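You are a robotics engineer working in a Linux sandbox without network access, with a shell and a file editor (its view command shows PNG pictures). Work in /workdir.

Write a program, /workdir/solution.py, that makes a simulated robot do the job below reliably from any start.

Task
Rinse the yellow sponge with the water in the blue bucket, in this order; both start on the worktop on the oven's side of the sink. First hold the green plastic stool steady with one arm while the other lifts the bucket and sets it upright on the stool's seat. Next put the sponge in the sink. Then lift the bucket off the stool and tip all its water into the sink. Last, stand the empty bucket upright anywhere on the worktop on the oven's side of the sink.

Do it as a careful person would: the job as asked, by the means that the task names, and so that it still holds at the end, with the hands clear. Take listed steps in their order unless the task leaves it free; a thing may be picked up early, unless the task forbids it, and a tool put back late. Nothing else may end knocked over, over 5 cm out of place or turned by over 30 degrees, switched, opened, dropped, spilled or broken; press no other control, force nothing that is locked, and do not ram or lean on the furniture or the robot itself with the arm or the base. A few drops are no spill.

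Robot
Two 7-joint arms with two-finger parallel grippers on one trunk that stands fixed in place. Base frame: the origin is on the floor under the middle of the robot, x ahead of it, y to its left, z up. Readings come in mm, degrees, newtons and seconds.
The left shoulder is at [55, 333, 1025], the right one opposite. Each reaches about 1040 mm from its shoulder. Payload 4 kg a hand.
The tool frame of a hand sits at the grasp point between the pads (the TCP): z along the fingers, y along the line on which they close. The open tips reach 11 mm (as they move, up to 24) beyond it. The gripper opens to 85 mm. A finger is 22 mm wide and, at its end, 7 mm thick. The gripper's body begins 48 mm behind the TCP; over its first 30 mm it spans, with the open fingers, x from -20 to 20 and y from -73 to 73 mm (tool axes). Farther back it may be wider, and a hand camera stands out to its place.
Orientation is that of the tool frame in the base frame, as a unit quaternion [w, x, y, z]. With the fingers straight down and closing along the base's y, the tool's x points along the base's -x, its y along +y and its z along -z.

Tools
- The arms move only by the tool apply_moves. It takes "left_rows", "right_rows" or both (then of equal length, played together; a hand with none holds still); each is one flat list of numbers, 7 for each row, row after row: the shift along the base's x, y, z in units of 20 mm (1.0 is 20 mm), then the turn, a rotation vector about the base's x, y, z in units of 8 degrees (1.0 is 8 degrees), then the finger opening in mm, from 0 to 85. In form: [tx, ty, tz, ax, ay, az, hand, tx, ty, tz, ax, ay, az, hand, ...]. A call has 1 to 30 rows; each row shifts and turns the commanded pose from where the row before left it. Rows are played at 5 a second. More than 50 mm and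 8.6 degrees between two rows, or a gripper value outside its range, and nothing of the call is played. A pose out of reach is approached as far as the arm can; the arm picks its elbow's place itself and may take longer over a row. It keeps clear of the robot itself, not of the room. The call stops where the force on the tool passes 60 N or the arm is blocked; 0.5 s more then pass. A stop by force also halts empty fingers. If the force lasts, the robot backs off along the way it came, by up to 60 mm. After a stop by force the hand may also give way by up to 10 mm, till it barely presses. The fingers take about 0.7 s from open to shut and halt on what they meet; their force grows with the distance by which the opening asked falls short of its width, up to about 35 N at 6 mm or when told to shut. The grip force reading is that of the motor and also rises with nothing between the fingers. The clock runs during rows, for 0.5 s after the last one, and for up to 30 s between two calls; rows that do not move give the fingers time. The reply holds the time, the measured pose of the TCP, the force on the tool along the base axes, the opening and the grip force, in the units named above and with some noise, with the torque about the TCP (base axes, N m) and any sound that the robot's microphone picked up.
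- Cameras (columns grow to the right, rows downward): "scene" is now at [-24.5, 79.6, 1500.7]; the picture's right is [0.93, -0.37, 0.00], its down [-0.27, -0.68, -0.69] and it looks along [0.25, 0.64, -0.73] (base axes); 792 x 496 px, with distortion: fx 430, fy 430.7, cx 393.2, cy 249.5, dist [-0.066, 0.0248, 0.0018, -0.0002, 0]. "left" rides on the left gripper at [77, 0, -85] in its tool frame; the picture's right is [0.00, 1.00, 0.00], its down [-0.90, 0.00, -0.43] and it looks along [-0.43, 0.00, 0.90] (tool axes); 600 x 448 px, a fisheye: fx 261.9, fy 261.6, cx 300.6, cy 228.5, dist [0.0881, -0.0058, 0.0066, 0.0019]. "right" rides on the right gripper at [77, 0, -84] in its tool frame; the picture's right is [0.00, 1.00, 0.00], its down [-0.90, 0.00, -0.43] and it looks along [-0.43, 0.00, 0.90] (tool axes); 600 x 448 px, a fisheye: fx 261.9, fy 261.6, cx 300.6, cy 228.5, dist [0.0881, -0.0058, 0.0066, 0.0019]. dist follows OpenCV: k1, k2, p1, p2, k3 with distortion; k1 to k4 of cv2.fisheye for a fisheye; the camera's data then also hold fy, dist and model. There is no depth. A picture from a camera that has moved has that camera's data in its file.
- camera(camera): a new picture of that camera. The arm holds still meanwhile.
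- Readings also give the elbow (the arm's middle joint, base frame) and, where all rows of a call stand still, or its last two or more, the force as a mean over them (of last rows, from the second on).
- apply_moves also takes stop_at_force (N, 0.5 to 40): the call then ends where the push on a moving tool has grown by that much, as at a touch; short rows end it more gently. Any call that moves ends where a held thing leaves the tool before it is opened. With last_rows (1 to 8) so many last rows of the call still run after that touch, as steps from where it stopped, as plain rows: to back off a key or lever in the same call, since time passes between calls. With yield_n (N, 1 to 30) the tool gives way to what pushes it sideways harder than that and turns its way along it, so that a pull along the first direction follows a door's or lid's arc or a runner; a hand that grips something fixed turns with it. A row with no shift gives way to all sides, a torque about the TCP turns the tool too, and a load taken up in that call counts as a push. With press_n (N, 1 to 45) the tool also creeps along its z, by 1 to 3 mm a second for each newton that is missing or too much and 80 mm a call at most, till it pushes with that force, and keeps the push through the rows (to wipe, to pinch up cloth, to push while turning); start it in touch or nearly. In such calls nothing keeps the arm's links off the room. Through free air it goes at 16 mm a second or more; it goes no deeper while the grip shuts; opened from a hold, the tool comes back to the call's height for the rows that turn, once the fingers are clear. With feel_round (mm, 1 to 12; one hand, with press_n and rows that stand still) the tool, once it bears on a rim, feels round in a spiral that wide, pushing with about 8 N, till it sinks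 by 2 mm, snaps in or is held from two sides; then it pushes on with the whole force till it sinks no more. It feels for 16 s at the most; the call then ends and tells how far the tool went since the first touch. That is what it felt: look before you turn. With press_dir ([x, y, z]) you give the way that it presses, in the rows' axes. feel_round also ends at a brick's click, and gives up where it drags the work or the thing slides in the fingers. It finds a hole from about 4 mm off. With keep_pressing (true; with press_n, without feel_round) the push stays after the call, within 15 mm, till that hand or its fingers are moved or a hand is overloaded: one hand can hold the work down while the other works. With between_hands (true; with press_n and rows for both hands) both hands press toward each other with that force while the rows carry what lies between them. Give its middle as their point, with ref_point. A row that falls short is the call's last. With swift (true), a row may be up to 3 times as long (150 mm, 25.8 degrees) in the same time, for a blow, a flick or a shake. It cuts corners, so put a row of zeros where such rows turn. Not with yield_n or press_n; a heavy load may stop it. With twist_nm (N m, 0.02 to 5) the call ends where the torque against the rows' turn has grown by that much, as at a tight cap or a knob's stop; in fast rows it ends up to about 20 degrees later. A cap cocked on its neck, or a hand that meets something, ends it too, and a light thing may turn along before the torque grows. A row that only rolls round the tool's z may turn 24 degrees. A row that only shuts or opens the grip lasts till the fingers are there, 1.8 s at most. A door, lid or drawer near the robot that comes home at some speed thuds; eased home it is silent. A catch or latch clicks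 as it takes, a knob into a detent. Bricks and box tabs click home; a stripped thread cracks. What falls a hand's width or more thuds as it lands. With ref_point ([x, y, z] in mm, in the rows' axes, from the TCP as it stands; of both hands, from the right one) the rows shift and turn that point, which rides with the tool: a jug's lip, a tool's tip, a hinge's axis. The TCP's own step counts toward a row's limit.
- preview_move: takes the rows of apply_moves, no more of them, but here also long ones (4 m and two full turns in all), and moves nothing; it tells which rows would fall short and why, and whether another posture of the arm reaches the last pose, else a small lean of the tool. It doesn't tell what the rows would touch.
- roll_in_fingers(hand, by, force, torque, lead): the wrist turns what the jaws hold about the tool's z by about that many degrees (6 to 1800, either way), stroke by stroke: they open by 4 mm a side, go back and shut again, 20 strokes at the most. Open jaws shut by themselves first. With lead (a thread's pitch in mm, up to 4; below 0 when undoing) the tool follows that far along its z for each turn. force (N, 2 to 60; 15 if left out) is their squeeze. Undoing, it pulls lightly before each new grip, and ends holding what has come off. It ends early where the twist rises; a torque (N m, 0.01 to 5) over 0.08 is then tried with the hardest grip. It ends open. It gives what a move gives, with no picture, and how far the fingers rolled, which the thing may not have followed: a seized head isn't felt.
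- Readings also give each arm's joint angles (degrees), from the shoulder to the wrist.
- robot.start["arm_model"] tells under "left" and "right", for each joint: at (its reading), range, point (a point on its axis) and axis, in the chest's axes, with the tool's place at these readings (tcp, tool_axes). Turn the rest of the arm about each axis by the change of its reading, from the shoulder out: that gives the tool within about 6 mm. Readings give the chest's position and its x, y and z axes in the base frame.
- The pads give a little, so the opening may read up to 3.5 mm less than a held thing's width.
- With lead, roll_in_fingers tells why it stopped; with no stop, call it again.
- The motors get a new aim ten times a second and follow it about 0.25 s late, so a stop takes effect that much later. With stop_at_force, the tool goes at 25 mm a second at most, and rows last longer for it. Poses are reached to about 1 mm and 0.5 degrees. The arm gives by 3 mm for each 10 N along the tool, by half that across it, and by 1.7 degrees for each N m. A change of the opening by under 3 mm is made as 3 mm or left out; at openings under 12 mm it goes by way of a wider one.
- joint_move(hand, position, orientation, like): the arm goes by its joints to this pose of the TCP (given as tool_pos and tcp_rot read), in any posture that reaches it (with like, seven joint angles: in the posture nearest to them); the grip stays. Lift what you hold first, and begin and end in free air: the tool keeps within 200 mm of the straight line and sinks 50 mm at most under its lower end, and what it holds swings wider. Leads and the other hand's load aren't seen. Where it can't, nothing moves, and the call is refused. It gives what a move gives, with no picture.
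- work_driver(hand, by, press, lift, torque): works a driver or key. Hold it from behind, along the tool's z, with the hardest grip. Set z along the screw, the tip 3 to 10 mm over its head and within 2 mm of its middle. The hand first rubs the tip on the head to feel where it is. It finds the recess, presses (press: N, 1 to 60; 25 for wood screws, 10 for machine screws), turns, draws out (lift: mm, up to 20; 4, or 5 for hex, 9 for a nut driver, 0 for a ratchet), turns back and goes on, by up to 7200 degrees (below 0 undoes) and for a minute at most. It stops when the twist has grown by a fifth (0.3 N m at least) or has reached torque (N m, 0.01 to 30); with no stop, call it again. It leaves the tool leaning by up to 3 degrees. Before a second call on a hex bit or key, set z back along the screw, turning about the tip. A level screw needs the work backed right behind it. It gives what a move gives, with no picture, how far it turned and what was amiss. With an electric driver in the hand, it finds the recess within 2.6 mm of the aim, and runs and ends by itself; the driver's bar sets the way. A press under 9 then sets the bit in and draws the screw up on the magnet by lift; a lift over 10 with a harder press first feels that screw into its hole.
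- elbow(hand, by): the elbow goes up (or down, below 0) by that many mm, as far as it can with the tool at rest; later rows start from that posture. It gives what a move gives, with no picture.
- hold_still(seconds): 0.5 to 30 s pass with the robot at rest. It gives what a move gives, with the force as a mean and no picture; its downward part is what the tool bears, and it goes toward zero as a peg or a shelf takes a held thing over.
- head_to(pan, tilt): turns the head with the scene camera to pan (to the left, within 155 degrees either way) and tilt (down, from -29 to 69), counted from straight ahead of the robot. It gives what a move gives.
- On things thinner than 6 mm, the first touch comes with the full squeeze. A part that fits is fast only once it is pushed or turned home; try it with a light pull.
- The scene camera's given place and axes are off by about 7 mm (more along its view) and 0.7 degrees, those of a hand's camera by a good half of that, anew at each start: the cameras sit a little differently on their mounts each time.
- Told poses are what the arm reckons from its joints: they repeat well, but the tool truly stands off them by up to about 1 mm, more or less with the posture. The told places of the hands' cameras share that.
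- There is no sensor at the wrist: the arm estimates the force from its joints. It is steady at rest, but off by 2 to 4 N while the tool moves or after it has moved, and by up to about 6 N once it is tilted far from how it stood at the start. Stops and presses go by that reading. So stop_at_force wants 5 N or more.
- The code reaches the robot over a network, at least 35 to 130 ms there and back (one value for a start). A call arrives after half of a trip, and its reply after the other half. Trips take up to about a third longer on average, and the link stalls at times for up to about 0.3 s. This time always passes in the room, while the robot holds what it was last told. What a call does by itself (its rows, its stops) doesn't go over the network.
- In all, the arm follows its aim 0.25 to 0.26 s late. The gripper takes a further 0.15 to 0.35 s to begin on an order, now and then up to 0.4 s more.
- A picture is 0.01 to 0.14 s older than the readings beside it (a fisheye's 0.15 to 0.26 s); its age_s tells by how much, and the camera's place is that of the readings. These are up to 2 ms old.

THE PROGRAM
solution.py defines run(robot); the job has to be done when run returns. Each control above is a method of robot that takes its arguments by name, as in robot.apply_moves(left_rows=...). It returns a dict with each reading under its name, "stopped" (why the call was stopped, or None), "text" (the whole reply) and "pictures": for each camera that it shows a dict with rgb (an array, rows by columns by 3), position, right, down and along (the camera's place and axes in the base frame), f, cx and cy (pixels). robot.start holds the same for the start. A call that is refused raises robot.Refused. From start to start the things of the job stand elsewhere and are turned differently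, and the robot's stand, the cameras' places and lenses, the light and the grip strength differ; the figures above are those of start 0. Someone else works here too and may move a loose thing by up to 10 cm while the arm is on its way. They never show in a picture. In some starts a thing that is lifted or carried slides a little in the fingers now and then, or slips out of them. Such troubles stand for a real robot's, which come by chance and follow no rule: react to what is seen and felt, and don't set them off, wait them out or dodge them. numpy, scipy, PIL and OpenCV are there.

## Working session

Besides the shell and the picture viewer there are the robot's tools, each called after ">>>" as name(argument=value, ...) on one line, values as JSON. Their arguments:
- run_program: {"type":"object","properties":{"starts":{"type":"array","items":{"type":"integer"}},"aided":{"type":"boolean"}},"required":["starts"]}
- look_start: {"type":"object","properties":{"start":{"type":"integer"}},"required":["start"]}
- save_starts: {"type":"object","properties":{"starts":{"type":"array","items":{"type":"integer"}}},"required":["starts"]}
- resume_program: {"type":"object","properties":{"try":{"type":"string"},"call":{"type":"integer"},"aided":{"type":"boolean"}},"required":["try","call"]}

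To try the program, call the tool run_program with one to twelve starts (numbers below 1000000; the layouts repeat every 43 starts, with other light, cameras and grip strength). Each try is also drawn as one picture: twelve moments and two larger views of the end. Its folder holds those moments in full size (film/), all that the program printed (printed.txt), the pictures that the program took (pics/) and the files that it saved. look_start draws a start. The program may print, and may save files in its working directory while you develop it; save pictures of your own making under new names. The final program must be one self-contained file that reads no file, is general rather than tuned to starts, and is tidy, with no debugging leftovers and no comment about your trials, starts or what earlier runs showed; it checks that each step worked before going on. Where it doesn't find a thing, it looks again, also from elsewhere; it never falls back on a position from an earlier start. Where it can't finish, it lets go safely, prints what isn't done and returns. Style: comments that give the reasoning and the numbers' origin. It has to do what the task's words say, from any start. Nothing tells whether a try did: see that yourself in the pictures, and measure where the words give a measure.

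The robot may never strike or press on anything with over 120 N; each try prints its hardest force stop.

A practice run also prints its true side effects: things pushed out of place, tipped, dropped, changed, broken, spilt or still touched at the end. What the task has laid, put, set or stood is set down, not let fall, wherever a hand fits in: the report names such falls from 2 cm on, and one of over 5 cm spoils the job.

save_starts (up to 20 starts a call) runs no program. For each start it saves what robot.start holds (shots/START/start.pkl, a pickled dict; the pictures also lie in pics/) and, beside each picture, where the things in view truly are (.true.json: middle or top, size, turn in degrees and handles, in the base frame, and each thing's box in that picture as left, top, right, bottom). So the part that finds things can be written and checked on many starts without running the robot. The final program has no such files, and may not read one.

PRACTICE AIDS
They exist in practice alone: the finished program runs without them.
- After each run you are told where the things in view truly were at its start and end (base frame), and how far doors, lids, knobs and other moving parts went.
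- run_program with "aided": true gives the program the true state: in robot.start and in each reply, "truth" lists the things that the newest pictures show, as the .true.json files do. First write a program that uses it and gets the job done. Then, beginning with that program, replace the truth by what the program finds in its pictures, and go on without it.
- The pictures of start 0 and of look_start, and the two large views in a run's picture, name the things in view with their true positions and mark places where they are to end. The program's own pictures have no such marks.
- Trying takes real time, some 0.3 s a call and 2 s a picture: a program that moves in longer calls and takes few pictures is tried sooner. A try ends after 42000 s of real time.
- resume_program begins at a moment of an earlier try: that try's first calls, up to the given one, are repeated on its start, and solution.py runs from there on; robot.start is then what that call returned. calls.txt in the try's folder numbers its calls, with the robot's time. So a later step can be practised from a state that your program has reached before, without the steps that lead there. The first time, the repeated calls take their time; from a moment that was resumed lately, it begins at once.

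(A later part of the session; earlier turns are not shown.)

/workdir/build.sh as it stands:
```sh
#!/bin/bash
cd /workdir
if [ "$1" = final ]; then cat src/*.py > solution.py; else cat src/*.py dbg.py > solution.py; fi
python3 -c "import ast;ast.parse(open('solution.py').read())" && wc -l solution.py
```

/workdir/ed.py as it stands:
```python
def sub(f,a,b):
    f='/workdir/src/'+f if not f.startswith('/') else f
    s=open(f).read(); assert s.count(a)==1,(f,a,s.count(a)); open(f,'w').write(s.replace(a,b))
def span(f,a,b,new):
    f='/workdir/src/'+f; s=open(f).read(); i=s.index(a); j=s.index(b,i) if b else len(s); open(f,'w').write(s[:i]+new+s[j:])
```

```bash
cd /workdir && cat src/10_arms.py; sed -n 1,130p src/20_room.py; sed -n 1,75p src/30_search.py
```

```text
"""Rinse the sponge with the water in the bucket.

The steps: hold the stool with one arm and set the bucket on it with the other; put the sponge in
the sink; tip the bucket's water over it; stand the empty bucket on the worktop.

The things are found by fitting their shapes to patches of their colours, first from the head and then
from close by with a hand's camera. Moves are planned in a model of the arms and the room, and contacts
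are made by feel. Each step is checked, and after a hitch it is tried again from a fresh look.

The parts, in order: geometry, the arms, the room, searching, plans, moving, seeing, the job.
"""
from collections import namedtuple
from dataclasses import dataclass, replace
from itertools import islice

import numpy as np
import cv2
from scipy import ndimage
from scipy.optimize import least_squares, minimize
from scipy.spatial.transform import Rotation

# ----------------------------------------------------------------------------
# Small geometry helpers. Lengths are in mm and angles in radians; all of them
# work on stacks of vectors or matrices.
# ----------------------------------------------------------------------------
DEG = np.pi / 180
UP = np.array([0.0, 0.0, 1.0])


def turn(axis, angle):
    """Rotation matrices about the x (0), y (1) or z (2) axis."""
    i, j = (axis + 1) % 3, (axis + 2) % 3
    R = np.zeros(np.shape(angle) + (3, 3))
    R[..., axis, axis] = 1
    R[..., i, i] = R[..., j, j] = np.cos(angle)
    R[..., j, i] = np.sin(angle)
    R[..., i, j] = -R[..., j, i]
    return R


def rot_y(angle):
    return turn(1, angle)


def rot_z(angle):
    return turn(2, angle)


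def inverse(R):
    return np.swapaxes(R, -1, -2)


def apply(R, v):
    return (R @ np.asarray(v, float)[..., None])[..., 0]


def length(v):
    return np.sqrt(np.einsum("...i,...i", v, v))


def unit(v):
    v = np.asarray(v, float)
    return v / np.maximum(length(v), 1e-9)[..., None]


def wrap(angle, period=2 * np.pi):
    return (angle + period / 2) % period - period / 2


def vec(x, y, z):
    return np.stack(np.broadcast_arrays(x, y, z), -1).astype(float)


def ring(radius, z, count):
    a = np.arange(count) * 2 * np.pi / count
    return vec(radius * np.cos(a), radius * np.sin(a), z)


def lattice(*axes):
    return np.stack(np.meshgrid(*axes), -1).reshape(-1, len(axes))


def axes_from(z, x):
    """The frame with this z axis whose x axis lies nearest to the given one."""
    z = unit(z)
    x = unit(x - z * np.sum(x * z, -1, keepdims=True))
    return np.stack([x, np.cross(z, x), z], -1)


# ----------------------------------------------------------------------------
# The arms. Link lengths, offsets and ranges are those of
# robot.start["arm_model"], turned back to the zero posture.
# ----------------------------------------------------------------------------
UPPER_ARM, FOREARM, HAND = 420.8, 314.4, 309.5
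Q_LOW = np.array([-175, -126, -175, 2, -175, -117, -175]) * DEG
Q_HIGH = np.array([175, 126, 175, 145, 175, 117, 175]) * DEG
HALF_TURN = np.diag([-1.0, -1.0, 1.0])
# N m with which the upper arm, the forearm and the hand, each with all beyond it, weigh on the shoulder
# when level (from the usual masses of such an arm), and the sum at which the shoulder's motor gives way.
LINK_MOMENTS, SHOULDER_STRENGTH = np.array([22.3, 10.5, 4.0]), 39.0

# Spheres that cover the links, as seen in the cameras: (distance along the
# link, radius) for the arm and (x, y, z, radius) in the tool frame for the hand.
UPPER_SPHERES = np.array([[90, 60], [150, 52], [210, 48], [270, 52], [335, 60], [421, 70]], float)
FORE_SPHERES = np.array([[75, 58], [130, 48], [180, 42], [225, 42], [265, 48], [314, 55]], float)
HAND_SPHERES = np.array([
    [0, 0, -262, 48], [0, 0, -220, 41], [0, 0, -180, 41], [0, 0, -140, 44], [0, 0, -100, 42],
    [55, 26, -158, 26], [55, -26, -158, 26], [78, 0, -95, 25], [48, 0, -105, 22], [-45, 0, -100, 22],
], float)
HAND_PART, FINGER_PART = slice(12, 22), slice(22, 30)       # in the list of Arm.spheres


def finger_spheres(opening):
    """Pads, links and knuckles; the tips advance by 13 mm as the jaws shut."""
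    half, ahead = opening / 2, 13 * (1 - (opening / 85) ** 2)
    one = np.array([[0, half + 5, ahead + 1, 11], [0, half + 7, ahead - 18, 13],
                    [0, 0.85 * half + 19, ahead - 42, 20], [0, 0.45 * half + 33, -70, 24]])
    return np.concatenate([one, one * [1, -1, 1, 1]])


class Arm:
    """Kinematics of one arm; the two are mirror images of each other."""

    def __init__(self, name):
        self.name = name
        self.side = s = 1 if name == "left" else -1
        self.shoulder = np.array([60.0, 330.0 * s, 1024.8])
        self.signs = np.array([-s, 1, s, 1, s, 1, s])

    def links(self, q):
        """Upper-arm, forearm and tool axes, then elbow, wrist and TCP."""
        a = q * self.signs
        upper = rot_z(a[..., 0]) @ rot_y(a[..., 1])
        twisted = upper @ rot_z(a[..., 2])
        fore = twisted @ rot_y(a[..., 3])
        tool = fore @ rot_z(a[..., 4]) @ rot_y(a[..., 5]) @ rot_z(a[..., 6] + np.pi)
        elbow = self.shoulder + 11.8 * self.side * upper[..., 1] + UPPER_ARM * upper[..., 2]
        wrist = elbow - 12.8 * self.side * twisted[..., 1] + FOREARM * fore[..., 2]
        return upper, fore, tool, elbow, wrist, wrist + HAND * tool[..., 2]

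    def pose(self, q):
        links = self.links(q)
        return links[5], links[2]

    def strain(self, q, weight):
        """The torque on the joint that lifts the upper arm, with this weight (N) in the hand."""
        upper, fore, tool, _, _, tcp = self.links(q)
        moment = np.stack([upper[..., 2], fore[..., 2], tool[..., 2]], -1) @ LINK_MOMENTS
        moment += weight * (tcp - self.shoulder) / 1000
        return np.abs(np.sum(np.cross(moment, UP) * upper[..., 1], -1))

    def _wrist_angles(self, fore, R, flip):
        M = inverse(fore) @ R @ HALF_TURN
        return (np.arctan2(flip * M[..., 1, 2], flip * M[..., 0, 2]),
                flip * np.arccos(np.clip(M[..., 2, 2], -1, 1)),
                np.arctan2(flip * M[..., 2, 1], -flip * M[..., 2, 0]))

    def with_tool_axes(self, q, R):
        """The same shoulder and elbow, with the wrist bent to give the tool these axes."""
        out = q.copy()
        angles = self._wrist_angles(self.links(q)[1], R, np.where(q[..., 5] < 0, -1, 1))
        out[..., 4:] = np.stack(angles, -1) * self.signs[4:]
        return out

    def solve(self, p, R, swivel, shoulder_flip, wrist_flip):
        """Joints for a tool pose; out of reach, the arm stretches towards it.

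        swivel turns the elbow about the shoulder-wrist line (0 is elbow up).
        The 12 mm link offsets are worked in by iteration.
        """
        wrist, offset = p - HAND * R[..., 2], 0.0
        for _ in range(4):
            span = wrist - self.shoulder - offset
            dist = length(span)
            n = span / dist[..., None]
            top = unit(UP - n * n[..., 2:])
            out = top * np.cos(swivel)[..., None] + np.cross(n, top) * np.sin(swivel)[..., None]
            c = np.clip((UPPER_ARM ** 2 + dist ** 2 - FOREARM ** 2) / (2 * UPPER_ARM * dist), -1, 1)
            u = n * c[..., None] + out * np.sqrt(1 - c * c)[..., None]
            a1 = np.arctan2(shoulder_flip * u[..., 1], shoulder_flip * u[..., 0])
            a2 = shoulder_flip * np.arccos(np.clip(u[..., 2], -1, 1))
            upper = rot_z(a1) @ rot_y(a2)
            f = apply(inverse(upper), unit(span - UPPER_ARM * u))
            a3, a4 = np.arctan2(f[..., 1], f[..., 0]), np.arccos(np.clip(f[..., 2], -1, 1))
            twisted = upper @ rot_z(a3)
            offset = self.side * (11.8 * upper[..., 1] - 12.8 * twisted[..., 1])
        q = np.stack([a1, a2, a3, a4, *self._wrist_angles(twisted @ rot_y(a4), R, wrist_flip)], -1)
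        return q * self.signs

    def swivel(self, q):
        upper, fore = self.links(q)[:2]
        n = unit(UPPER_ARM * upper[..., 2] + FOREARM * fore[..., 2])
        top = unit(UP - n * n[..., 2:])
        return np.arctan2(np.sum(upper[..., 2] * np.cross(n, top), -1), np.sum(upper[..., 2] * top, -1))

    def like(self, q, p, R):
        """Joints for this tool pose in the same kind of posture as q."""
        return self.solve(p, R, self.swivel(q), np.where(q[..., 1] < 0, -1, 1), np.where(q[..., 5] < 0, -1, 1))

    def spheres(self, q, opening):
        """Centres and radii: 6 on the upper arm, 6 on the forearm, 10 on the hand, 8 on the fingers."""
        upper, fore, tool, elbow, _, tcp = self.links(q)
        hand = np.concatenate([HAND_SPHERES, finger_spheres(opening)])
        centres = np.concatenate([
            self.shoulder + 6 * self.side * upper[..., None, :, 1] + UPPER_SPHERES[:, :1] * upper[..., None, :, 2],
            elbow[..., None, :] + FORE_SPHERES[:, :1] * fore[..., None, :, 2]
            - 12.8 * self.side * fore[..., None, :, 1],
            tcp[..., None, :] + hand[:, :3] @ inverse(tool)], -2)
        return centres, np.concatenate([UPPER_SPHERES[:, 1], FORE_SPHERES[:, 1], hand[:, 3]])


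def joint_room(q):
    return np.minimum(q - Q_LOW, Q_HIGH - q).min(-1)


ARMS = {name: Arm(name) for name in ("left", "right")}


def other_arm(arm):
    return ARMS["left" if arm.name == "right" else "right"]


# ----------------------------------------------------------------------------
# Shapes of the things, measured in rectified camera pictures. Where they stand
# is found anew in every run.
# ----------------------------------------------------------------------------
WORKTOP_Z, SINK_FLOOR_Z, SEAT_Z = 910.0, 740.0, 450.0
SINK_HALF = np.array([222.0, 176.0])            # the bowl's opening
BUCKET_HEIGHT, RIM_RADIUS, BASE_RADIUS = 265.0, 138.0, 100.0
SEAT_HALF = 143.0
SPONGE_SIZES = [(95, 65, 32), (95, 32, 65), (65, 32, 95)]       # lying flat, on its side, on end


def leg_half_width(z):
    """Half the stool's width over its splayed legs, at height z."""
    return 178 - 0.092 * z


def with_radius(points, radius):
    return np.c_[points, np.full(len(points), float(radius))]


# The bucket as spheres, from the middle of its base. The top ring takes in the bail.
BUCKET_TOP = np.concatenate([with_radius(ring(127, 245, 24), 25), with_radius(ring(72, 195, 10), 60)])
BUCKET_SPHERES = np.concatenate([BUCKET_TOP, [[0, 0, 130, 118]], with_radius(ring(62, 55, 9), 48),
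                                 with_radius(ring(88, 12, 16), 15)])


class Place:
    """A position and a heading on the floor plan."""

    def __init__(self, x, y, yaw=0.0):
        self.origin, self.yaw = np.array([x, y, 0.0]), float(yaw)
        self.axes = rot_z(self.yaw)

    def to_base(self, points):
        return np.asarray(points, float) @ self.axes.T + self.origin

    def to_local(self, points):
        return (points - self.origin) @ self.axes

    def gap(self, other):
        return float(length(self.origin - other.origin))


def boxes(*rows):
    """Rows of (low corner, high corner, rounding radius)."""
    return np.array([[*low, *high, radius] for low, high, radius in rows], float)


ROBOT_BOXES = boxes(
    ((-80, -457, 690), (160, 457, 740), 0),         # mounting plate
    ((0, 0, 0), (0, 0, 640), 90),                   # column
    ((-200, -200, 0), (200, 200, 140), 0),          # its foot
    ((-55, 0, 740), (-55, 0, 1420), 28),            # mast
    ((-45, 0, 1520), (-45, 0, 1540), 100))          # head, at any pan

# The kitchen's frame: origin under the middle of the sink, x to the right along
# the worktop, y towards the wall.
COUNTER_BOXES = boxes(
    ((-963, -299, 0), (-222, 400, 913), 0), ((222, -299, 0), (1240, 400, 913), 0),      # round the sink
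    ((-222, -299, 0), (222, -176, 913), 0), ((-222, 176, 0), (222, 400, 913), 0),
    ((-222, -176, 0), (222, 176, 740), 0), ((-963, -317, 875), (1240, -280, 913), 0),   # its floor, front edge
    ((-800, -332, 330), (-560, -280, 835), 0), ((-60, -332, 540), (60, -280, 740), 0),  # handles
    ((650, -332, 650), (1240, -280, 850), 0))
KITCHEN_BOXES = boxes(
    ((-2500, 298, 0), (2500, 900, 2500), 0), ((1240, -2500, 0), (2000, 900, 2500), 0),  # walls
    ((-2500, -2500, -100), (2500, 900, 0), 0), ((850, -900, 0), (1240, -300, 450), 0),  # floor, bin
    ((-2500, -2500, 0), (2500, -1560, 2500), 0),    # table, chairs and rack across the room
    ((-2000, -520, 0), (-1010, 400, 1310), 0),      # oven with its handles
    ((270, 80, 1350), (1300, 400, 1650), 0), ((340, 130, 1190), (430, 400, 1350), 0),   # shelf, bracket
    ((440, -260, 910), (1240, 400, 980), 0), ((440, 30, 910), (1240, 400, 1180), 0),    # things right of the sink
    ((-10, 225, 910), (65, 245, 1050), 22))         # tap body and lever
_arc = np.linspace(0, np.pi, 13)
TAP_SPHERES = with_radius(np.concatenate([
    vec(0, 235, np.arange(1060, 1160, 25)), vec(0, 140 + 95 * np.cos(_arc), 1160 + 95 * np.sin(_arc)),
    [[0, 45, 1142]]]), 18)
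STOOL_BOXES = boxes(((-128, -128, 350), (128, 128, 432), 18), ((-145, -145, 200), (145, 145, 330), 15),
                    ((-165, -165, 0), (165, 165, 190), 15))
ANY_STOOL = boxes(((-2000, -2000, 0), (2000, 2000, SEAT_Z), 0))
ANY_BUCKET = boxes(((-800, -370, WORKTOP_Z), (-230, 290, WORKTOP_Z + BUCKET_HEIGHT), 0))
ORIGIN = Place(0, 0)


class Solid:
    """An obstacle: rounded boxes and spheres in the frame of a Place."""

    def __init__(self, place, box_rows=(), spheres=None):
        self.place, self.boxes, self.spheres = place, np.float32(box_rows), spheres

    def distance(self, points):
        p = self.place.to_local(points).reshape(-1, 3).astype(np.float32)
        best = np.full(len(p), 1e4, np.float32)
        x, y, z = np.ascontiguousarray(p.T)
        for x0, y0, z0, x1, y1, z1, radius in self.boxes:
            d2 = (x - x.clip(x0, x1)) ** 2 + (y - y.clip(y0, y1)) ** 2 + (z - z.clip(z0, z1)) ** 2
            np.minimum(best, np.sqrt(d2) - radius, out=best)
        if self.spheres is not None:
            c, r = np.float32(self.spheres[:, :3]), np.float32(self.spheres[:, 3:])
            d2 = (c * c).sum(1)[:, None] - 2 * c @ p.T + (p * p).sum(1)
            np.minimum(best, (np.sqrt(np.abs(d2)) - r).min(0), out=best)
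        return best.reshape(points.shape[:-1])


def arm_base(arm):
    x, y, z = arm.shoulder
    return Solid(ORIGIN, boxes(((x, y, 740), (x, y, z - 40), 50), ((x, y, z), (x, y, z), 66)))


def arm_solid(arm, q, opening):
    if q is None:
        return arm_base(arm)
    centres, radii = arm.spheres(q, opening)
    return Solid(ORIGIN, arm_base(arm).boxes, np.c_[centres, radii])


def standing_bucket(place, z):
    rows = [with_radius(ring(126, z + 240, 30), 28), with_radius(ring(70, z + 205, 10), 62),
            with_radius(ring(60, z + 150, 12), 68), with_radius(ring(55, z + 55, 10), 55)]
    return Solid(place, spheres=np.concatenate(rows))


@dataclass
class Scene:
    """What is known of the room, and how the arms stand. A thing not yet found is None."""
    q: dict
    opening: dict
    kitchen: Place = None
    stool: Place = None
    sponge: Place = None        # its heading runs along its length


# ----------------------------------------------------------------------------
# Searching: strokes (short runs of tool poses) and routes (ways between them).
# ----------------------------------------------------------------------------
PLENTY = 40.0       # mm of room that covers the errors of sight (15) and of the spheres (10) well
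RANDOM = np.random.default_rng(0)
LEVERS = np.array([800, 800, 500, 550, 300, 350, 200.0])    # mm that the hand sweeps for a radian of each joint

Stroke = namedtuple("Stroke", "score room q p R")


def between(x, low, high):
    return low + (high - low) * x


def either(x):
    return np.where(x < 0.5, -1.0, 1.0)


def sweep(a, b):
    """About how far the arm moves between two postures, in mm."""
    return length((a - b) * LEVERS)


def find_strokes(shape, dims, movers, wrist_flip=None, samples=1500, rounds=3, plenty=PLENTY):
    """The best unlike strokes of a family, best first, by a shrinking random search.

    shape maps rows of dims numbers in 0..1 to (positions, axes, cost), with a pose for each
    mover. Four more numbers choose the posture. The score is the room, up to plenty, less the cost.
    """
    arm = movers[0].arm

    def evaluate(x, floor):
        p, R, cost = shape(x[:, :dims])
        swivel = between(x[:, -4:-3], -2.2, 2.2) + between(x[:, -3:-2], -0.3, 0.3) * np.linspace(0, 1, len(movers))
        flip = either(x[:, -1:]) if wrist_flip is None else wrist_flip
        q = arm.solve(p, R, swivel, either(x[:, -2:-1]), flip)
        # Reach to spare leaves room for corrections; a jump between poses betrays a singularity.
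        spare = UPPER_ARM + FOREARM - length(p - HAND * R[..., 2] - arm.shoulder).max(1)
        jump = np.abs(np.diff(q, axis=1)).max((1, 2), initial=0)
        room = np.minimum(joint_room(q).min(1), 50 * DEG - jump) * Mover.MM_PER_RADIAN
        room = np.minimum(np.minimum(room, 3 * spare), plenty)
        cost = cost + 2 * np.abs(swivel[:, 0]) + 3 * np.abs(swivel[:, -1] - swivel[:, 0])
        alive = np.argsort(cost - room)[:len(x) // 3]
        for k, mover in enumerate(movers):
            alive = alive[(room - cost)[alive] > floor]
            room[alive] = np.minimum(room[alive], mover.room(q[alive, k]))
        return [a[alive] for a in (x, room - cost, room, q, p, R)]

    pool = evaluate(RANDOM.random((samples, dims + 4)), -150)
    for k in range(rounds + 1):
        best = unlike(pool[3][:, 0], pool[1], 12)
        pool = [a[best] for a in pool]
        if k == rounds or not best or pool[1][0] < -120 * 0.6 ** k:
            break
        parents = pool[0][RANDOM.integers(len(best), size=samples // 4)]
        x = np.clip(parents + RANDOM.normal(size=parents.shape) * max(0.05 * 0.6 ** k, 0.004), 0, 1)
        pool = [np.concatenate(pair) for pair in zip(pool, evaluate(x, pool[1][-1] - 1))]
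    return [Stroke(*row) for row in zip(*pool[1:]) if row[1] > 0]


def unlike(postures, scores, count):
    """Indices of the best postures that lie well apart."""
    left, chosen = np.argsort(-scores), []
    while len(left) and len(chosen) < count:
        chosen.append(left[0])
        left = left[sweep(postures[left], postures[left[0]]) > 300]
    return chosen


class Router:
    """Ways in joint space between two postures: two random trees, then short cuts."""
    STEP, GRAIN = 260.0, 22.0       # mm of sweep: a tree's edge, and the spacing of the checks
```

```bash
cd /workdir && sed -n 345,507p src/40_plans.py; cat src/60_sight.py
```

```text
                landing = max([landing] + [s.score for s in seat_landings(there, arm, grip, flip)])
        return min(press, landing)

    for radius in (90, 140, 190, 240):
        # It may stand right against the cupboards now, but has to draw clear of everything.
        places = [Place(*(scene.stool.origin + shift)[:2], scene.stool.yaw) for shift in ring(radius, 0, radius // 4)
                  if all(solid.distance(scene.stool.to_base(STOOL_OUTLINE) + share * shift).min() > 18 * share
                         for solid in fixed for share in (0.3, 0.6, 1))]
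        eases = [max((ease(place, arm) for arm in {row[0] for row in grips}), default=0) for place in places]
        yield from (places[k] for k in np.argsort(eases)[:-3:-1] if eases[k] > 12)


def easing_draws(scene):
    """Draws of the stool after which it can be held and reached with ease."""
    for place in islice(roomier_stool_places(scene), 6):
        for draw in stool_draws(scene, place)[:1]:
            if draw.score > 10 and any(hold.ease > 10 for hold in stool_holds(replace(scene, stool=place))[:1]):
                yield draw


def bucket_relays(scene):
    """Ways to stand the bucket nearer to the farther arm, each with its routes."""
    arm, taker = nearest_arms(scene.bucket.origin)
    families = [bucket_lifts, lambda *args: worktop_landings(*args, taker.shoulder)]
    return routed(scene, find_chains(scene.without_arms(), arm, RIM_GRIPS, families, [-1, -1]), alone=True)


# --- The sponge --------------------------------------------------------------
TOOL_DOWN = np.diag([-1.0, 1.0, -1.0])


class SpongeGrip:
    """A grip across the sponge's width, the hand leaning towards one of its ends.

    inset: how far from the middle, towards that end, the fingers take it. The lowest edge of
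    the fingertips, which reach 21 mm past the TCP and are 22 mm wide, comes 27 mm under its top.
    """
    OPENING = 80

    def __init__(self, size, lean, inset):
        self.size, self.cost = np.array(size), 6 * lean ** 2 + 0.15 * abs(inset)
        self.squeeze = 0.68 * size[1]       # squashed by a third, it pushes back with 8 N
        self.axes = TOOL_DOWN @ rot_y(lean)
        self.point = vec(inset, 0, size[2] - 27 + 21 * np.cos(lean) + 11 * abs(np.sin(lean)))

    def tool(self, base, heading, tilt):
        """The tool pose for the sponge on base; a tilt stands it on the edge of one end."""
        S = rot_z(heading) @ rot_y(tilt)
        raised = base + 0.47 * self.size[0] * np.abs(np.sin(tilt))[..., None] * UP
        return raised + apply(S, self.point), S @ self.axes

    def carrier(self, scene, arm):
        inside = lattice((-1, 0, 1), (-1, 1), (-1, 1)) * (self.size / 2 - 16) + self.size[2] / 2 * UP
        return Mover(scene, arm, 50, with_radius((inside - self.point) @ self.axes, 20))


def sponge_grips(size):
    return [SpongeGrip(size, lean * DEG, share * size[0]) for lean, share in
            ((0, 0), (22, 0), (-22, 0), (38, 0), (22, 0.2), (-22, -0.2), (40, 0.2), (54, 0.1), (66, 0.2))]


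def sponge_picks(scene, arm, grip, wrist_flip):
    """The light sponge turns into line between the jaws, so these may come a little askew."""
    def shape(x):
        skew = 15 * DEG * (2 * x[:, 1] - 1) ** 3
        along = scene.sponge.yaw + (x[:, 0] < 0.5) * np.pi
        p, R = grip.tool(scene.sponge.origin + WORKTOP_Z * UP, along, 0 * along)
        R = rot_z(skew) @ R
        return (*stack_poses([(p + 60 * UP - 30 * R[..., 2], R), (p, R), (p + 70 * UP, R)]), 60 * np.abs(skew))

    free, close = Mover(scene, arm, grip.OPENING), Mover(scene, arm, grip.OPENING, near={"counter": 22})
    return [s for s in find_strokes(shape, 2, [free, close, free], wrist_flip, samples=900) if s.room > 12]


def sponge_landings(scene, arm, grip, wrist_flip, aim):
    """Strokes that lay the sponge on the sink's floor, close to aim."""
    def shape(x):
        base = scene.kitchen.to_base(vec(*((2 * x[:, :2] - 1) * (SINK_HALF - 65)).T, SINK_FLOOR_Z))
        tilt = 22 * DEG * (2 * x[:, 3] - 1) ** 3
        p, R = grip.tool(base, x[:, 2] * 2 * np.pi, tilt)
        rise = (WORKTOP_Z - SINK_FLOOR_Z + 45) * UP - 100 * x[:, 4:5] * R[..., 2] * [1, 1, 0]
        cost = 0.15 * np.maximum(length(base - aim) - 10, 0) + 30 * np.abs(tilt)
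        return (*stack_poses([(p + rise, R), (p + rise / 2, R), (p, R)]), cost)

    free = grip.carrier(scene, arm)
    close = Mover(scene, arm, grip.OPENING, near={"counter": 12})
    return find_strokes(shape, 5, [free, free, close], wrist_flip, samples=3000, rounds=4)


def sponge_chains(scene, aim):
    families = [sponge_picks, lambda *args: sponge_landings(*args, aim)]
    return either_arm(scene, (scene.sponge.origin + aim) / 2,
                      lambda alone, arm: find_chains(alone, arm, sponge_grips(scene.sponge_size), families, [-1, 0]))


DRAG_OPENING = 30


def sponge_drags(scene):
    """Ways to draw the sponge with the fingertips from the wall or from the edge of reach.

    Two fingertips keep it from turning. They dent it by 10 mm on its trailing half: pressed on the
    leading half, it would roll over.
    """
    half, top = np.array(scene.sponge_size[:2]) / 2, (WORKTOP_Z + scene.sponge_size[2]) * UP

    def search(alone, arm):
        def shape(x):
            goal = scene.kitchen.to_base(vec(between(x[:, 0], -560, -350), between(x[:, 1], -150, 150), 0))
            pull, trail = goal - scene.sponge.origin, between(x[:, 2:3], 12, 25)
            heading, pitch = between(x[:, 3], -4, 4), between(x[:, 4], 20, 80) * DEG
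            z = vec(np.cos(heading) * np.cos(pitch), np.sin(heading) * np.cos(pitch), -np.sin(pitch))
            R = axes_from(z, either(x[:, 5:6]) * UP)
            touch = scene.sponge.origin - trail * unit(pull)
            tips = scene.sponge.to_local(np.stack([touch + 18 * R[..., 1], touch - 18 * R[..., 1]]))
            margin = (half - np.abs(tips[..., :2])).min((0, 2))
            cost = (0.03 * length(pull) + 0.3 * np.maximum(90 - length(pull), 0) + 2 * np.maximum(13 - margin, 0)
                    + 0.08 * np.maximum(length(goal + top - arm.shoulder) - 620, 0) - 0.2 * trail[:, 0] - 6 * pitch)
            # The tips reach 22 mm past the TCP, and their lower edge lies 11 mm off the middle.
            p = touch + top - 22 * z + 11 * axes_from(z, UP)[..., 0]
            return (*stack_poses([(p + 45 * UP, R), (p - 10 * UP, R),
                                  (p + pull - 10 * UP, R), (p + pull + 60 * UP, R)]), cost)

        movers = [Mover(alone, arm, opening, near={"counter": 22}) for opening in [85] + [DRAG_OPENING] * 3]
        return [Move(s.score, arm, s) for s in find_strokes(shape, 6, movers, samples=15000, rounds=5)]

    return either_arm(scene, scene.sponge.origin, search)


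# --- Looking, and making way -------------------------------------------------
CAMERA_PLACE = np.array([77.0, 0, -85])     # in the tool frame


def viewpoints(scene, arm, name, target, earlier):
    """Postures in which the hand's camera looks down on a thing from elsewhere than in the earlier views, best first.

    The part of its picture that is free of fingers lies about 13 degrees off the tool's z; from
    270 mm on, the bucket's rim fits into it.
    """
    others = [solid for key, solid in scene.solids(arm).items() if key != name]

    def shape(x):
        heading, elevation = x[:, 0] * 2 * np.pi, between(x[:, 1], 25, 88) * DEG
        out = vec(np.cos(heading) * np.cos(elevation), np.sin(heading) * np.cos(elevation), np.sin(elevation))
        R = axes_from(-out, UP) @ rot_z(x[:, 2] * 2 * np.pi) @ rot_y(between(x[:, 4], 8, 18) * DEG)
        sight = out * between(x[:, 3:4], 270, 480)
        line = target + np.array([0.4, 0.6, 0.8])[:, None, None] * sight
        hidden = np.maximum(70 - np.min([solid.distance(line) for solid in others], (0, 1)), 0)
        alike = sum(np.maximum(150 - length(target + sight - view.position), 0) for view in earlier)
        cost = 25 * (np.pi / 2 - elevation) + 0.4 * (hidden + alike) + 8 * x[:, 3]
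        return (target + sight - apply(R, CAMERA_PLACE))[:, None], R[:, None], cost

    strokes = find_strokes(shape, 5, [Mover(scene, arm, 85)], samples=6000, rounds=2, plenty=55)
    return [s.q[0] for s in sorted(strokes, key=lambda s: 0.005 * sweep(s.q[0], scene.q[arm.name]) - s.score)]


def resting_postures(scene, arm):
    """Postures with plenty of room all round, those nearest to the present one first."""
    now, mover = scene.q[arm.name], Mover(scene, arm, scene.opening[arm.name])
    spread = RANDOM.uniform(0.1, 1.5, (4000, 1)) * [1, 0.6, 0.6, 0.6, 0.3, 0.6, 0.2]
    q = np.clip(now + RANDOM.normal(size=spread.shape) * spread, Q_LOW + 15 * DEG, Q_HIGH - 15 * DEG)
    score = np.minimum(mover.room(q), 70) - 0.008 * sweep(q, now)
    return list(q[unlike(q, score, 6)])


# ----------------------------------------------------------------------------
# Seeing.
# ----------------------------------------------------------------------------
def colour_cast(rgb):
    """The colour of grey things in a picture. Walls, floor, worktop and arms are grey and fill most of it."""
    logs = np.log(rgb[::4, ::4].reshape(-1, 3) + 1.0)
    logs = logs[(logs.min(1) > np.log(50)) & (logs.max(1) < np.log(245))]
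    tints = logs - logs.mean(1, keepdims=True)
    cast = np.median(tints, 0)
    for _ in range(3):
        gaps = length(tints - cast)
        cast = tints[gaps <= np.percentile(gaps, 40)].mean(0)
    return np.exp(cast)


class View:
    """A picture with its camera's geometry, its colours freed of the cast."""

    def __init__(self, picture, cast, robot_spheres):
        self.position = np.array(picture["position"], float)
        self.axes = np.array([picture["right"], picture["down"], picture["along"]], float)
        self.focal = np.array([picture["f"], picture["fy"]], float)
        self.centre = np.array([picture["cx"], picture["cy"]], float)
        self.size = np.array(picture["rgb"].shape[1::-1])
        # Both lenses as a table from the angle off the axis to the radius in the picture; the
        # head camera's tangential distortion, about a pixel, is left out.
        k, self.on_hand = picture["dist"], picture["model"] == "fisheye"
        if self.on_hand:
            self.angles = t = np.linspace(0, 75 * DEG, 300)
            self.radii = t * (1 + k[0] * t ** 2 + k[1] * t ** 4 + k[2] * t ** 6 + k[3] * t ** 8)
        else:
            self.angles = np.linspace(0, 52 * DEG, 300)
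            t = np.tan(self.angles)
            self.radii = t * (1 + k[0] * t ** 2 + k[1] * t ** 4 + k[4] * t ** 6)
        # The 6 added keeps the grain of dark pixels from passing for colour.
        smooth = cv2.GaussianBlur(np.float32(picture["rgb"] / cast), (0, 0), 0.8)
        red, green, blue = np.moveaxis(np.log(smooth + 6), -1, 0)
        self.light = (red + green + blue) / 3
        self.blueness, self.greenness = blue - (red + green) / 2, green - red
        self.usable = ~self._covered(robot_spheres)

    def _covered(self, spheres):
        """The pixels that show the robot itself, or the black corners of a fisheye."""
        rays = self.rays(np.moveaxis(np.mgrid[1:self.size[1]:4, 1:self.size[0]:4][::-1], 0, -1))
        to_centres = spheres[:, :3] - self.position
        ratio = (spheres[:, 3] + 6) / length(to_centres)
        apart = ratio < 0.9     # leaves out the spheres round the camera itself
        covered = (rays @ unit(to_centres[apart]).T > np.sqrt(1 - ratio[apart] ** 2)).any(-1)
        covered |= rays @ self.axes[2] < np.cos(64 * DEG)
        return cv2.resize(np.uint8(covered), tuple(self.size), interpolation=cv2.INTER_NEAREST) > 0

    def project(self, points):
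        """Pixels of points; those outside the lens's field land far off the picture."""
        c = (points - self.position) @ self.axes.T
        off_axis = np.arctan2(length(c[..., :2]), c[..., 2])
        radius = np.interp(off_axis, self.angles, self.radii, right=20)
        return unit(c[..., :2]) * radius[..., None] * self.focal + self.centre

    def rays(self, pixels):
        xy = (pixels - self.centre) / self.focal
        off_axis = np.interp(length(xy), self.radii, self.angles)[..., None]
        return np.concatenate([unit(xy) * np.sin(off_axis), np.cos(off_axis)], -1) @ self.axes

    def sample(self, image, points):
        """The image's values at points of the room; NaN where they are hidden or out of the picture."""
        pixels = self.project(points)
        where = [pixels[..., 1], pixels[..., 0]]
        shown = ndimage.map_coordinates(self.usable, where, order=0)
        return np.where(shown, ndimage.map_coordinates(image, where, order=1), np.nan)

    def on_plane(self, pixels, z):
        rays = self.rays(pixels)
        return self.position + rays * ((z - self.position[2]) / np.minimum(rays[..., 2:], -1e-3))

    def blue(self):
        """The bucket reads 0.3 to 1.2 here, everything grey about 0."""
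        return self.blueness - 0.28

    def leafy(self, least):
        """Green or yellow: the stool reads 0.2 to 0.5, the sponge 0.35 and more, the beige doors 0.

        Dark things take on a tint from their neighbours, so more is asked of them.
        """
        return 2.5 * self.greenness - self.blueness - 4 * np.maximum(self.blueness, 0) - least - 2 / np.exp(self.light)


# --- Fitting a shape to the outline of a patch of colour -------------------------
class Shape:
    """A thing as upright, tapered blocks.

    Rows of (bottom, top, half length, half width and corner radius at the bottom, flare per mm up,
    rounding of the edges).
    """

    def __init__(self, *rows):
        self.low, self.high, self.half_x, self.half_y, self.corner, self.flare, self.rounding = np.float32(rows).T
        self.height, self.size = float(self.high.max()), float(self.half_x.max())
        self.box = (2 * self.size, 2 * float(self.half_y.max()), self.height)

    def gaps(self, origins, rays, reach):
        """The signed distance from each block to its own point on each ray. All in the thing's frame."""
        x, y, z = (origins[..., k, None] + reach * rays[..., k, None] for k in range(3))
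        x, y = np.abs(x) - self.half_x + self.corner, np.abs(y) - self.half_y + self.corner
        out = np.hypot(np.maximum(x, 0), np.maximum(y, 0)) + np.minimum(np.maximum(x, y), 0)
        out += self.rounding - self.corner - self.flare * (z - self.low)
        up = np.maximum(self.low - z, z - self.high) + self.rounding
        return np.hypot(np.maximum(out, 0), np.maximum(up, 0)) + np.minimum(np.maximum(out, up), 0) - self.rounding

    def closest(self, origins, rays, halvings=8):
        """How far along the rays they come closest to each block, or are deepest in it; by bisection."""
        origins, rays = np.float32(origins), np.float32(rays)
        step = np.hypot(1.5 * self.size, self.height / 2).item()
        reach = np.sum((np.float32(self.height / 2 * UP) - origins) * rays, -1, keepdims=True)
        for _ in range(halvings):
            step /= 2
            reach = np.maximum(reach + step * np.sign(self.gaps(origins, rays, reach - 1)
                                                      - self.gaps(origins, rays, reach + 1)), 1)
        return reach


BUCKET_SHAPE = Shape((0, 255, 100, 100, 100, 0.125, 6), (248, BUCKET_HEIGHT, *[RIM_RADIUS] * 3, 0, 2))
STOOL_SHAPE = Shape((0, 418, 178, 178, 14, -0.092, 3), (412, SEAT_Z, SEAT_HALF, SEAT_HALF, 20, 0, 10))
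SPONGE_SHAPES = [Shape((0, height, long / 2, wide / 2, 9, 0, 2)) for long, wide, height in SPONGE_SIZES]


class Outline:
    """Rays through the edge of some patches in a picture, each with a second ray a pixel further out."""

    def __init__(self, view, patches, most=700):
        inside = np.uint8(patches)
        field = cv2.GaussianBlur(np.float32(inside), (0, 0), 2)
        rows, columns = np.nonzero(inside > cv2.erode(inside, cv2.getStructuringElement(cv2.MORPH_CROSS, (3, 3))))
        pixels = np.c_[columns, rows].astype(float)
        outward = -unit(np.stack([g[rows, columns] for g in np.gradient(field)[::-1]], -1))
        # An edge against the picture's border or the black gripper is no edge of the thing.
        beyond = np.round(pixels + 4 * outward).astype(int)
        real = ((beyond >= 0) & (beyond < view.size)).all(1)
        real[real] = view.light[beyond[real, 1], beyond[real, 0]] > np.log(26)
        self.view, self.stride = view, int(real.sum()) // most + 1
        self.rays = view.rays(np.stack([pixels, pixels + outward])[:, real][:, ::self.stride])

    def misses(self, shape, base, axes, every=1, reach=None):
        """For stacks of poses: by how much the rays miss the shape, whether their edge faces as
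        its own would, and how far away that is."""
        origins = np.float32(apply(inverse(axes), self.view.position - base)[..., None, :])
        on, outside = (np.float32(rays[::every] @ axes) for rays in self.rays)
        if reach is None:
            reach = shape.closest(origins, on, 8 if every == 1 else 6)
        miss = shape.gaps(origins, on, reach).min(-1)
        slope = (shape.gaps(origins, outside, reach).min(-1) - miss) * self.view.focal[0] / reach[..., 0]
        return miss, slope > 0.3, reach


Fit = namedtuple("Fit", "place seen stray firmness view shape")


def fit_outline(outline, shape, z, guesses, turnable, expected):
    """The place (x, y, heading) at which the shape, standing at height z, has the outline's edge as its own.

    Edges where something hides the thing lie inside it and drop out as outliers; those outside
    keep some pull. The fit tells how much edge it saw (mm), which share strayed outside, and how
    much edge fixes its worst-known direction.
    """
    def misses(x, **options):
        return outline.misses(shape, vec(x[..., 0], x[..., 1], z), rot_z(x[..., 2]), **options)

    spread, scores = 0.25 * shape.size, []
    for part in np.array_split(guesses, len(guesses) // 100 + 1):
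        miss, facing, _ = misses(part, every=len(outline.rays[0]) // 120 + 1)
        scores.append((np.maximum(1 - (miss / spread) ** 2, 0) * facing - 0.5 * (miss > spread)).sum(1))
    # Where the outline leaves a choice, the thing most likely has not moved.
    scores = np.concatenate(scores) - (0.03 * length(guesses[:, :2] - expected.origin[:2]) if expected else 0)
    steps = np.diag([1, 1, 1 / shape.size])[:3 if turnable else 2]      # each moves the edge by about a millimetre
    # A camera that is off along its view shows the thing some per cent too large or small: that is the swell.
    prior = np.diag([0.03] * len(steps) + [0.02 * len(outline.rays[0])])
    fits = []
    for x in guesses[np.argsort(-scores)[:3]]:
        swell = 0.0
        for slack in np.geomspace(spread, 2.5 + 0.015 * shape.size, 12):
            miss, facing, reach = misses(x)
            change = np.c_[(misses(x + steps, reach=reach)[0] - miss).T, -np.ones(len(miss))]
            pixel = np.maximum(reach[:, 0], 50) / outline.view.focal[0]
            error = (miss - swell) / (slack + 1.5 * pixel)
            weight = facing * np.where(error > 0, 1 / (1 + error ** 2), np.maximum(1 - error ** 2, 0) ** 2)
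            pull = weight * (np.median(pixel) / pixel) ** 2     # near edges suffer least from the camera's errors
            step = np.linalg.solve(change.T @ (pull[:, None] * change) + prior,
                                   change.T @ (pull * (miss - swell)) + prior[-1] * swell)
            x, swell = x - step[:-1] @ steps, np.clip(swell - step[-1], -0.06 * shape.size, 0.06 * shape.size)
        edge, change = weight * (error < 1) * pixel * outline.stride, change[:, :-1]
        fits.append(Fit(Place(*x), edge.sum(), np.mean((error > 2) & (miss < shape.size)),
                        np.linalg.eigvalsh(change.T @ (edge[:, None] * change))[0], outline.view, shape))
    return max(fits, key=lambda fit: fit.seen * (1 - fit.stray))


def find_standing(view, kind, shape, z, allowed, expected=None):
    """Fit a shape of a kind of thing, standing at height z, to the patches of its colour; None if nothing fits.

    It is sought where allowed(points) holds, and within 120 mm of the expected place.
    """
    colour = kind.colour(view)
    mask = cv2.morphologyEx(np.uint8(colour > 0), cv2.MORPH_OPEN, np.ones((3, 3), np.uint8))
    _, labels, stats, middles = cv2.connectedComponentsWithStats(mask)
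    points, pixels = view.on_plane(middles, z + 0.8 * shape.height), stats[:, cv2.CC_STAT_AREA]
    areas = pixels * (length(points - view.position) / view.focal[0]) ** 2
    vivid = np.bincount(labels.ravel(), colour.ravel()) > 0.06 * pixels       # which the background never is
    sizeable = vivid & (areas > 0.03 * shape.size ** 2) & (pixels > 25)
    good, guesses = sizeable & allowed(points), [np.empty((0, 3))]
    if good.any():
        x, y, _ = points[np.argmax(areas * good)]
        around = np.linspace(-1.3, 1.3, 11) * shape.size
        guesses.append(lattice(x + around, y + around, np.arange(0, kind.period + 0.01, 17 * DEG)))
    if expected:
        origin, rays = expected.to_local(view.position) - z * UP, view.rays(middles) @ expected.axes
        good |= sizeable & (shape.gaps(origin, rays, shape.closest(origin, rays)).min(-1) < 120)
        around = np.linspace(-0.8, 0.8, 9) * shape.size
        guesses.append(lattice(expected.origin[0] + around, expected.origin[1] + around, [expected.yaw]))
    good &= pixels > 0.05 * (pixels * good).max()       # steel handles mirror small bits of it
    outline = Outline(view, ndimage.binary_fill_holes(good[labels])) if good.any() else None
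    if outline is None or len(outline.rays[0]) < 20:
        return None
    fit = fit_outline(outline, shape, z, np.concatenate(guesses), kind.period > 0, expected)
    return fit if allowed(fit.place.origin[None])[0] else None


def within(place, low, high):
    """A test for points in a rectangle of a Place's frame."""
    return lambda points: np.all((place.to_local(points)[:, :2] > low) & (place.to_local(points)[:, :2] < high), 1)


# How to know each thing. shapes: the ways it may lie, the usual one first. period: the turn after which
# it looks the same. sure_edge: the mm of its outline that make a sighting sure, enough to take in a
# corner or a good part of the rim.
Kind = namedtuple("Kind", "shapes colour period sure_edge")
KINDS = {"bucket": Kind([BUCKET_SHAPE], View.blue, 0, 200),
         "stool": Kind([STOOL_SHAPE], lambda view: view.leafy(0.09), np.pi / 2, 450),
         "sponge": Kind(SPONGE_SHAPES, lambda view: view.leafy(0.2), np.pi, 150)}


def sure_fit(view, kind, z, allowed, expected):
    """The fit of a thing that the view shows beyond doubt, or None. An unusual lie has to fit much better."""
    fits = [find_standing(view, kind, shape, z, allowed, expected) for shape in kind.shapes]
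    fits = [fit for fit in fits if fit and fit.stray < 0.15
            and fit.seen > kind.sure_edge and fit.firmness > 0.08 * kind.sure_edge]
    return max(fits, key=lambda fit: fit.seen * (1.3 if fit.shape is kind.shapes[0] else 1), default=None)


# --- Which way the bucket is turned ----------------------------------------------
HEADINGS = np.arange(72) * 5 * DEG


def spout_evidence(view, base):
    """For each heading of the bail: how well the rim's outline fits a spout on the opposite side.

    The spout stands out by 9 mm and fades within 25 degrees either way; the lugs, at right angles, by 3 mm.
    """
    rays = Outline(view, ndimage.binary_fill_holes(view.blue() > 0), most=4000).rays[0]
    offsets = view.position + rays * (base[2] + BUCKET_HEIGHT - view.position[2]) / rays[:, 2:] - base
    bulge = length(offsets[:, :2]) - RIM_RADIUS
    # Only where the rim itself is the outline, not the wall under it or something in front.
    wall, rim = BUCKET_SHAPE.gaps(view.position - base, rays, BUCKET_SHAPE.closest(view.position - base, rays)).T
    on_rim = (bulge > -9) & (bulge < 18) & (rim < wall)
    bins = np.round(np.arctan2(offsets[on_rim, 1], offsets[on_rim, 0]) / HEADINGS[1]).astype(int) % len(HEADINGS)
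    seen = np.unique(bins)
    if len(seen) < 20:
        return np.zeros(len(HEADINGS))
    bulge, angle = np.array([np.median(bulge[on_rim][bins == k]) for k in seen]), HEADINGS[seen]
    from_bail = np.abs(wrap(angle - HEADINGS[:, None])) / DEG
    rest = bulge - np.interp(from_bail, [82, 86, 94, 98, 155, 163, 177], [0, 3, 3, 0, 0, 2, 9])
    # What is left is the camera's error: the rim a little larger, off centre or oval.
    smooth = np.stack([angle * 0 + 1, np.cos(angle), np.sin(angle), 0.3 * np.cos(2 * angle), 0.3 * np.sin(2 * angle)], 1)
    weight = np.ones_like(rest)
    for _ in range(5):
        normal = np.einsum("hb,bi,bj->hij", weight, smooth, smooth) + 0.3 * np.eye(5)
        error = rest - np.linalg.solve(normal, ((weight * rest) @ smooth)[..., None])[..., 0] @ smooth.T
        weight = 1 / (1 + (error / 2.5) ** 2)
    return weight.sum(1) * unit(view.position - base - BUCKET_HEIGHT * UP)[2] ** 2      # steep views tell most


def likeliest_heading(evidence):
    """The heading with the most evidence, and its lead over any more than 35 degrees from it."""
    evidence = ndimage.gaussian_filter1d(evidence, 1, mode="wrap")
    best = HEADINGS[evidence.argmax()]
    return best, evidence.max() - evidence[np.abs(wrap(HEADINGS - best)) > 35 * DEG].max()


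# --- The kitchen -----------------------------------------------------------------
def edge_points(*edges):
    """For edges in the worktop's plane (start, end, way to the lighter side): a point and that way every 20 mm."""
    rows = []
    for start, end, lighter in edges:
        points = np.linspace(start, end, int(length(np.subtract(end, start)) / 20) + 1)
        rows.append(np.stack([vec(*points.T, WORKTOP_Z), np.broadcast_to([*lighter, 0], (len(points), 3))], 1))
    return np.concatenate(rows)


# The worktop is lighter than the sink's steel flange, and that is lighter than the bowl.
SINK_EDGES = edge_points(
    ((-250, -225), (250, -225), (0, -1)), ((-274, -200), (-274, 260), (-1, 0)), ((274, -200), (274, 260), (1, 0)),
    ((-190, -187), (190, -187), (0, -1)), ((-230, -150), (-230, 150), (-1, 0)), ((230, -150), (230, 150), (1, 0)),
    ((-190, 179), (190, 179), (0, 1)))
# It is also lighter than the wall, the gap to the oven and the doors under its front edge.
KITCHEN_EDGES = np.concatenate([SINK_EDGES, edge_points(
    ((-660, 298), (-290, 298), (0, -1)), ((-963, -300), (-963, 20), (1, 0)), ((-940, -319), (900, -319), (0, 1)))])


def grey_light(view):
    """The picture's lightness without the blue bucket, whose outline would pass for an edge."""
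    return np.where(cv2.dilate(view.blue(), np.ones((7, 7), np.uint8)) > 0, np.nan, view.light)


def mean_of_seen(layers):
    """The mean over pictures, leaving out those that do not show a point; 0 if none does."""
    return np.nansum(layers, 0) / np.maximum(np.isfinite(layers).sum(0), 1)


def refine_kitchen(views, kitchen):
    """The kitchen's place where its edges are sharpest, their contrast there, and that of the sink's alone."""
    lights = [grey_light(view) for view in views]

    def contrasts(x, reach):
        place = Place(x[0], x[1], x[2] / 500)
        offsets = reach * np.array([[0.5, 1], [-0.5, -1]])[..., None, None]
        sides = place.to_base(KITCHEN_EDGES[:, 0] + offsets * KITCHEN_EDGES[:, 1])
        steps = [np.subtract(*view.sample(light, sides)) for view, light in zip(views, lights)]
        return mean_of_seen(np.tanh(np.array(steps) / 0.25)).mean(0)      # clipped, so that no one edge rules

    x = np.r_[kitchen.origin[:2], kitchen.yaw * 500]
    for reach in (18, 7):
        x = minimize(lambda x: -contrasts(x, reach).mean(), x, method="Nelder-Mead", options={
            "initial_simplex": x + np.r_[np.zeros((1, 3)), np.eye(3) * reach], "xatol": 0.5, "fatol": 1}).x
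    found = contrasts(x, 12)
    return Place(x[0], x[1], x[2] / 500), found.mean(), found[:len(SINK_EDGES)].mean()


def find_kitchen(views):
    """Slide the kitchen's edges over a floor plan of the pictures at worktop height, at every heading."""
    cell, half = 10, 190
    plan = vec(*np.meshgrid(*[np.arange(-half, half + 1) * cell] * 2), WORKTOP_Z)
    layers = [view.sample(cv2.GaussianBlur(grey_light(view), (0, 0), 1.2), plan) for view in views]
    slopes = mean_of_seen(np.tanh(np.array([np.gradient(layer)[::-1] for layer in layers]) / 0.08))
    slopes = np.float32([cv2.GaussianBlur(slope, (0, 0), 1.2) for slope in slopes])
    # The robot stands before the worktop, with the sink within its reach.
    robot = lattice(np.arange(-1100, 700, 15), np.arange(-1050, -440, 15))
    points, lighter = np.moveaxis(KITCHEN_EDGES[::2, :, :2], 1, 0)
    candidates = []
    for yaw in np.arange(0, 360, 3) * DEG:
        axes = rot_z(yaw)[:2, :2]
        origins = -robot @ axes.T
        cells = np.round((origins[:, None] + points @ axes.T) / cell).astype(int)
        columns, rows = np.moveaxis(np.clip(cells + half, 0, 2 * half), -1, 0)
        score = (slopes[:, rows, columns] * (lighter @ axes.T).T[:, None]).sum((0, 2))
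        candidates.append((score.max(), Place(*origins[score.argmax()], yaw)))
    best = sorted(candidates, key=lambda c: -c[0])[:4]
    return max((refine_kitchen(views, place) for _, place in best), key=lambda found: found[1])
```

```bash
cd /workdir && python3 - <<'E'
from ed import *
sub('60_sight.py','''    smooth = np.stack([angle * 0 + 1, np.cos(angle), np.sin(angle), 0.3 * np.cos(2 * angle), 0.3 * np.sin(2 * angle)], 1)
''','''    smooth = np.c_[np.ones(len(angle)), np.cos(angle), np.sin(angle), 0.3 * np.cos(2 * angle), 0.3 * np.sin(2 * angle)]
''')
E
./build.sh; export OMP_NUM_THREADS=1; python3 -c "import solution"; awk 'length>120' src/*.py
```

```text
2308 solution.py
```

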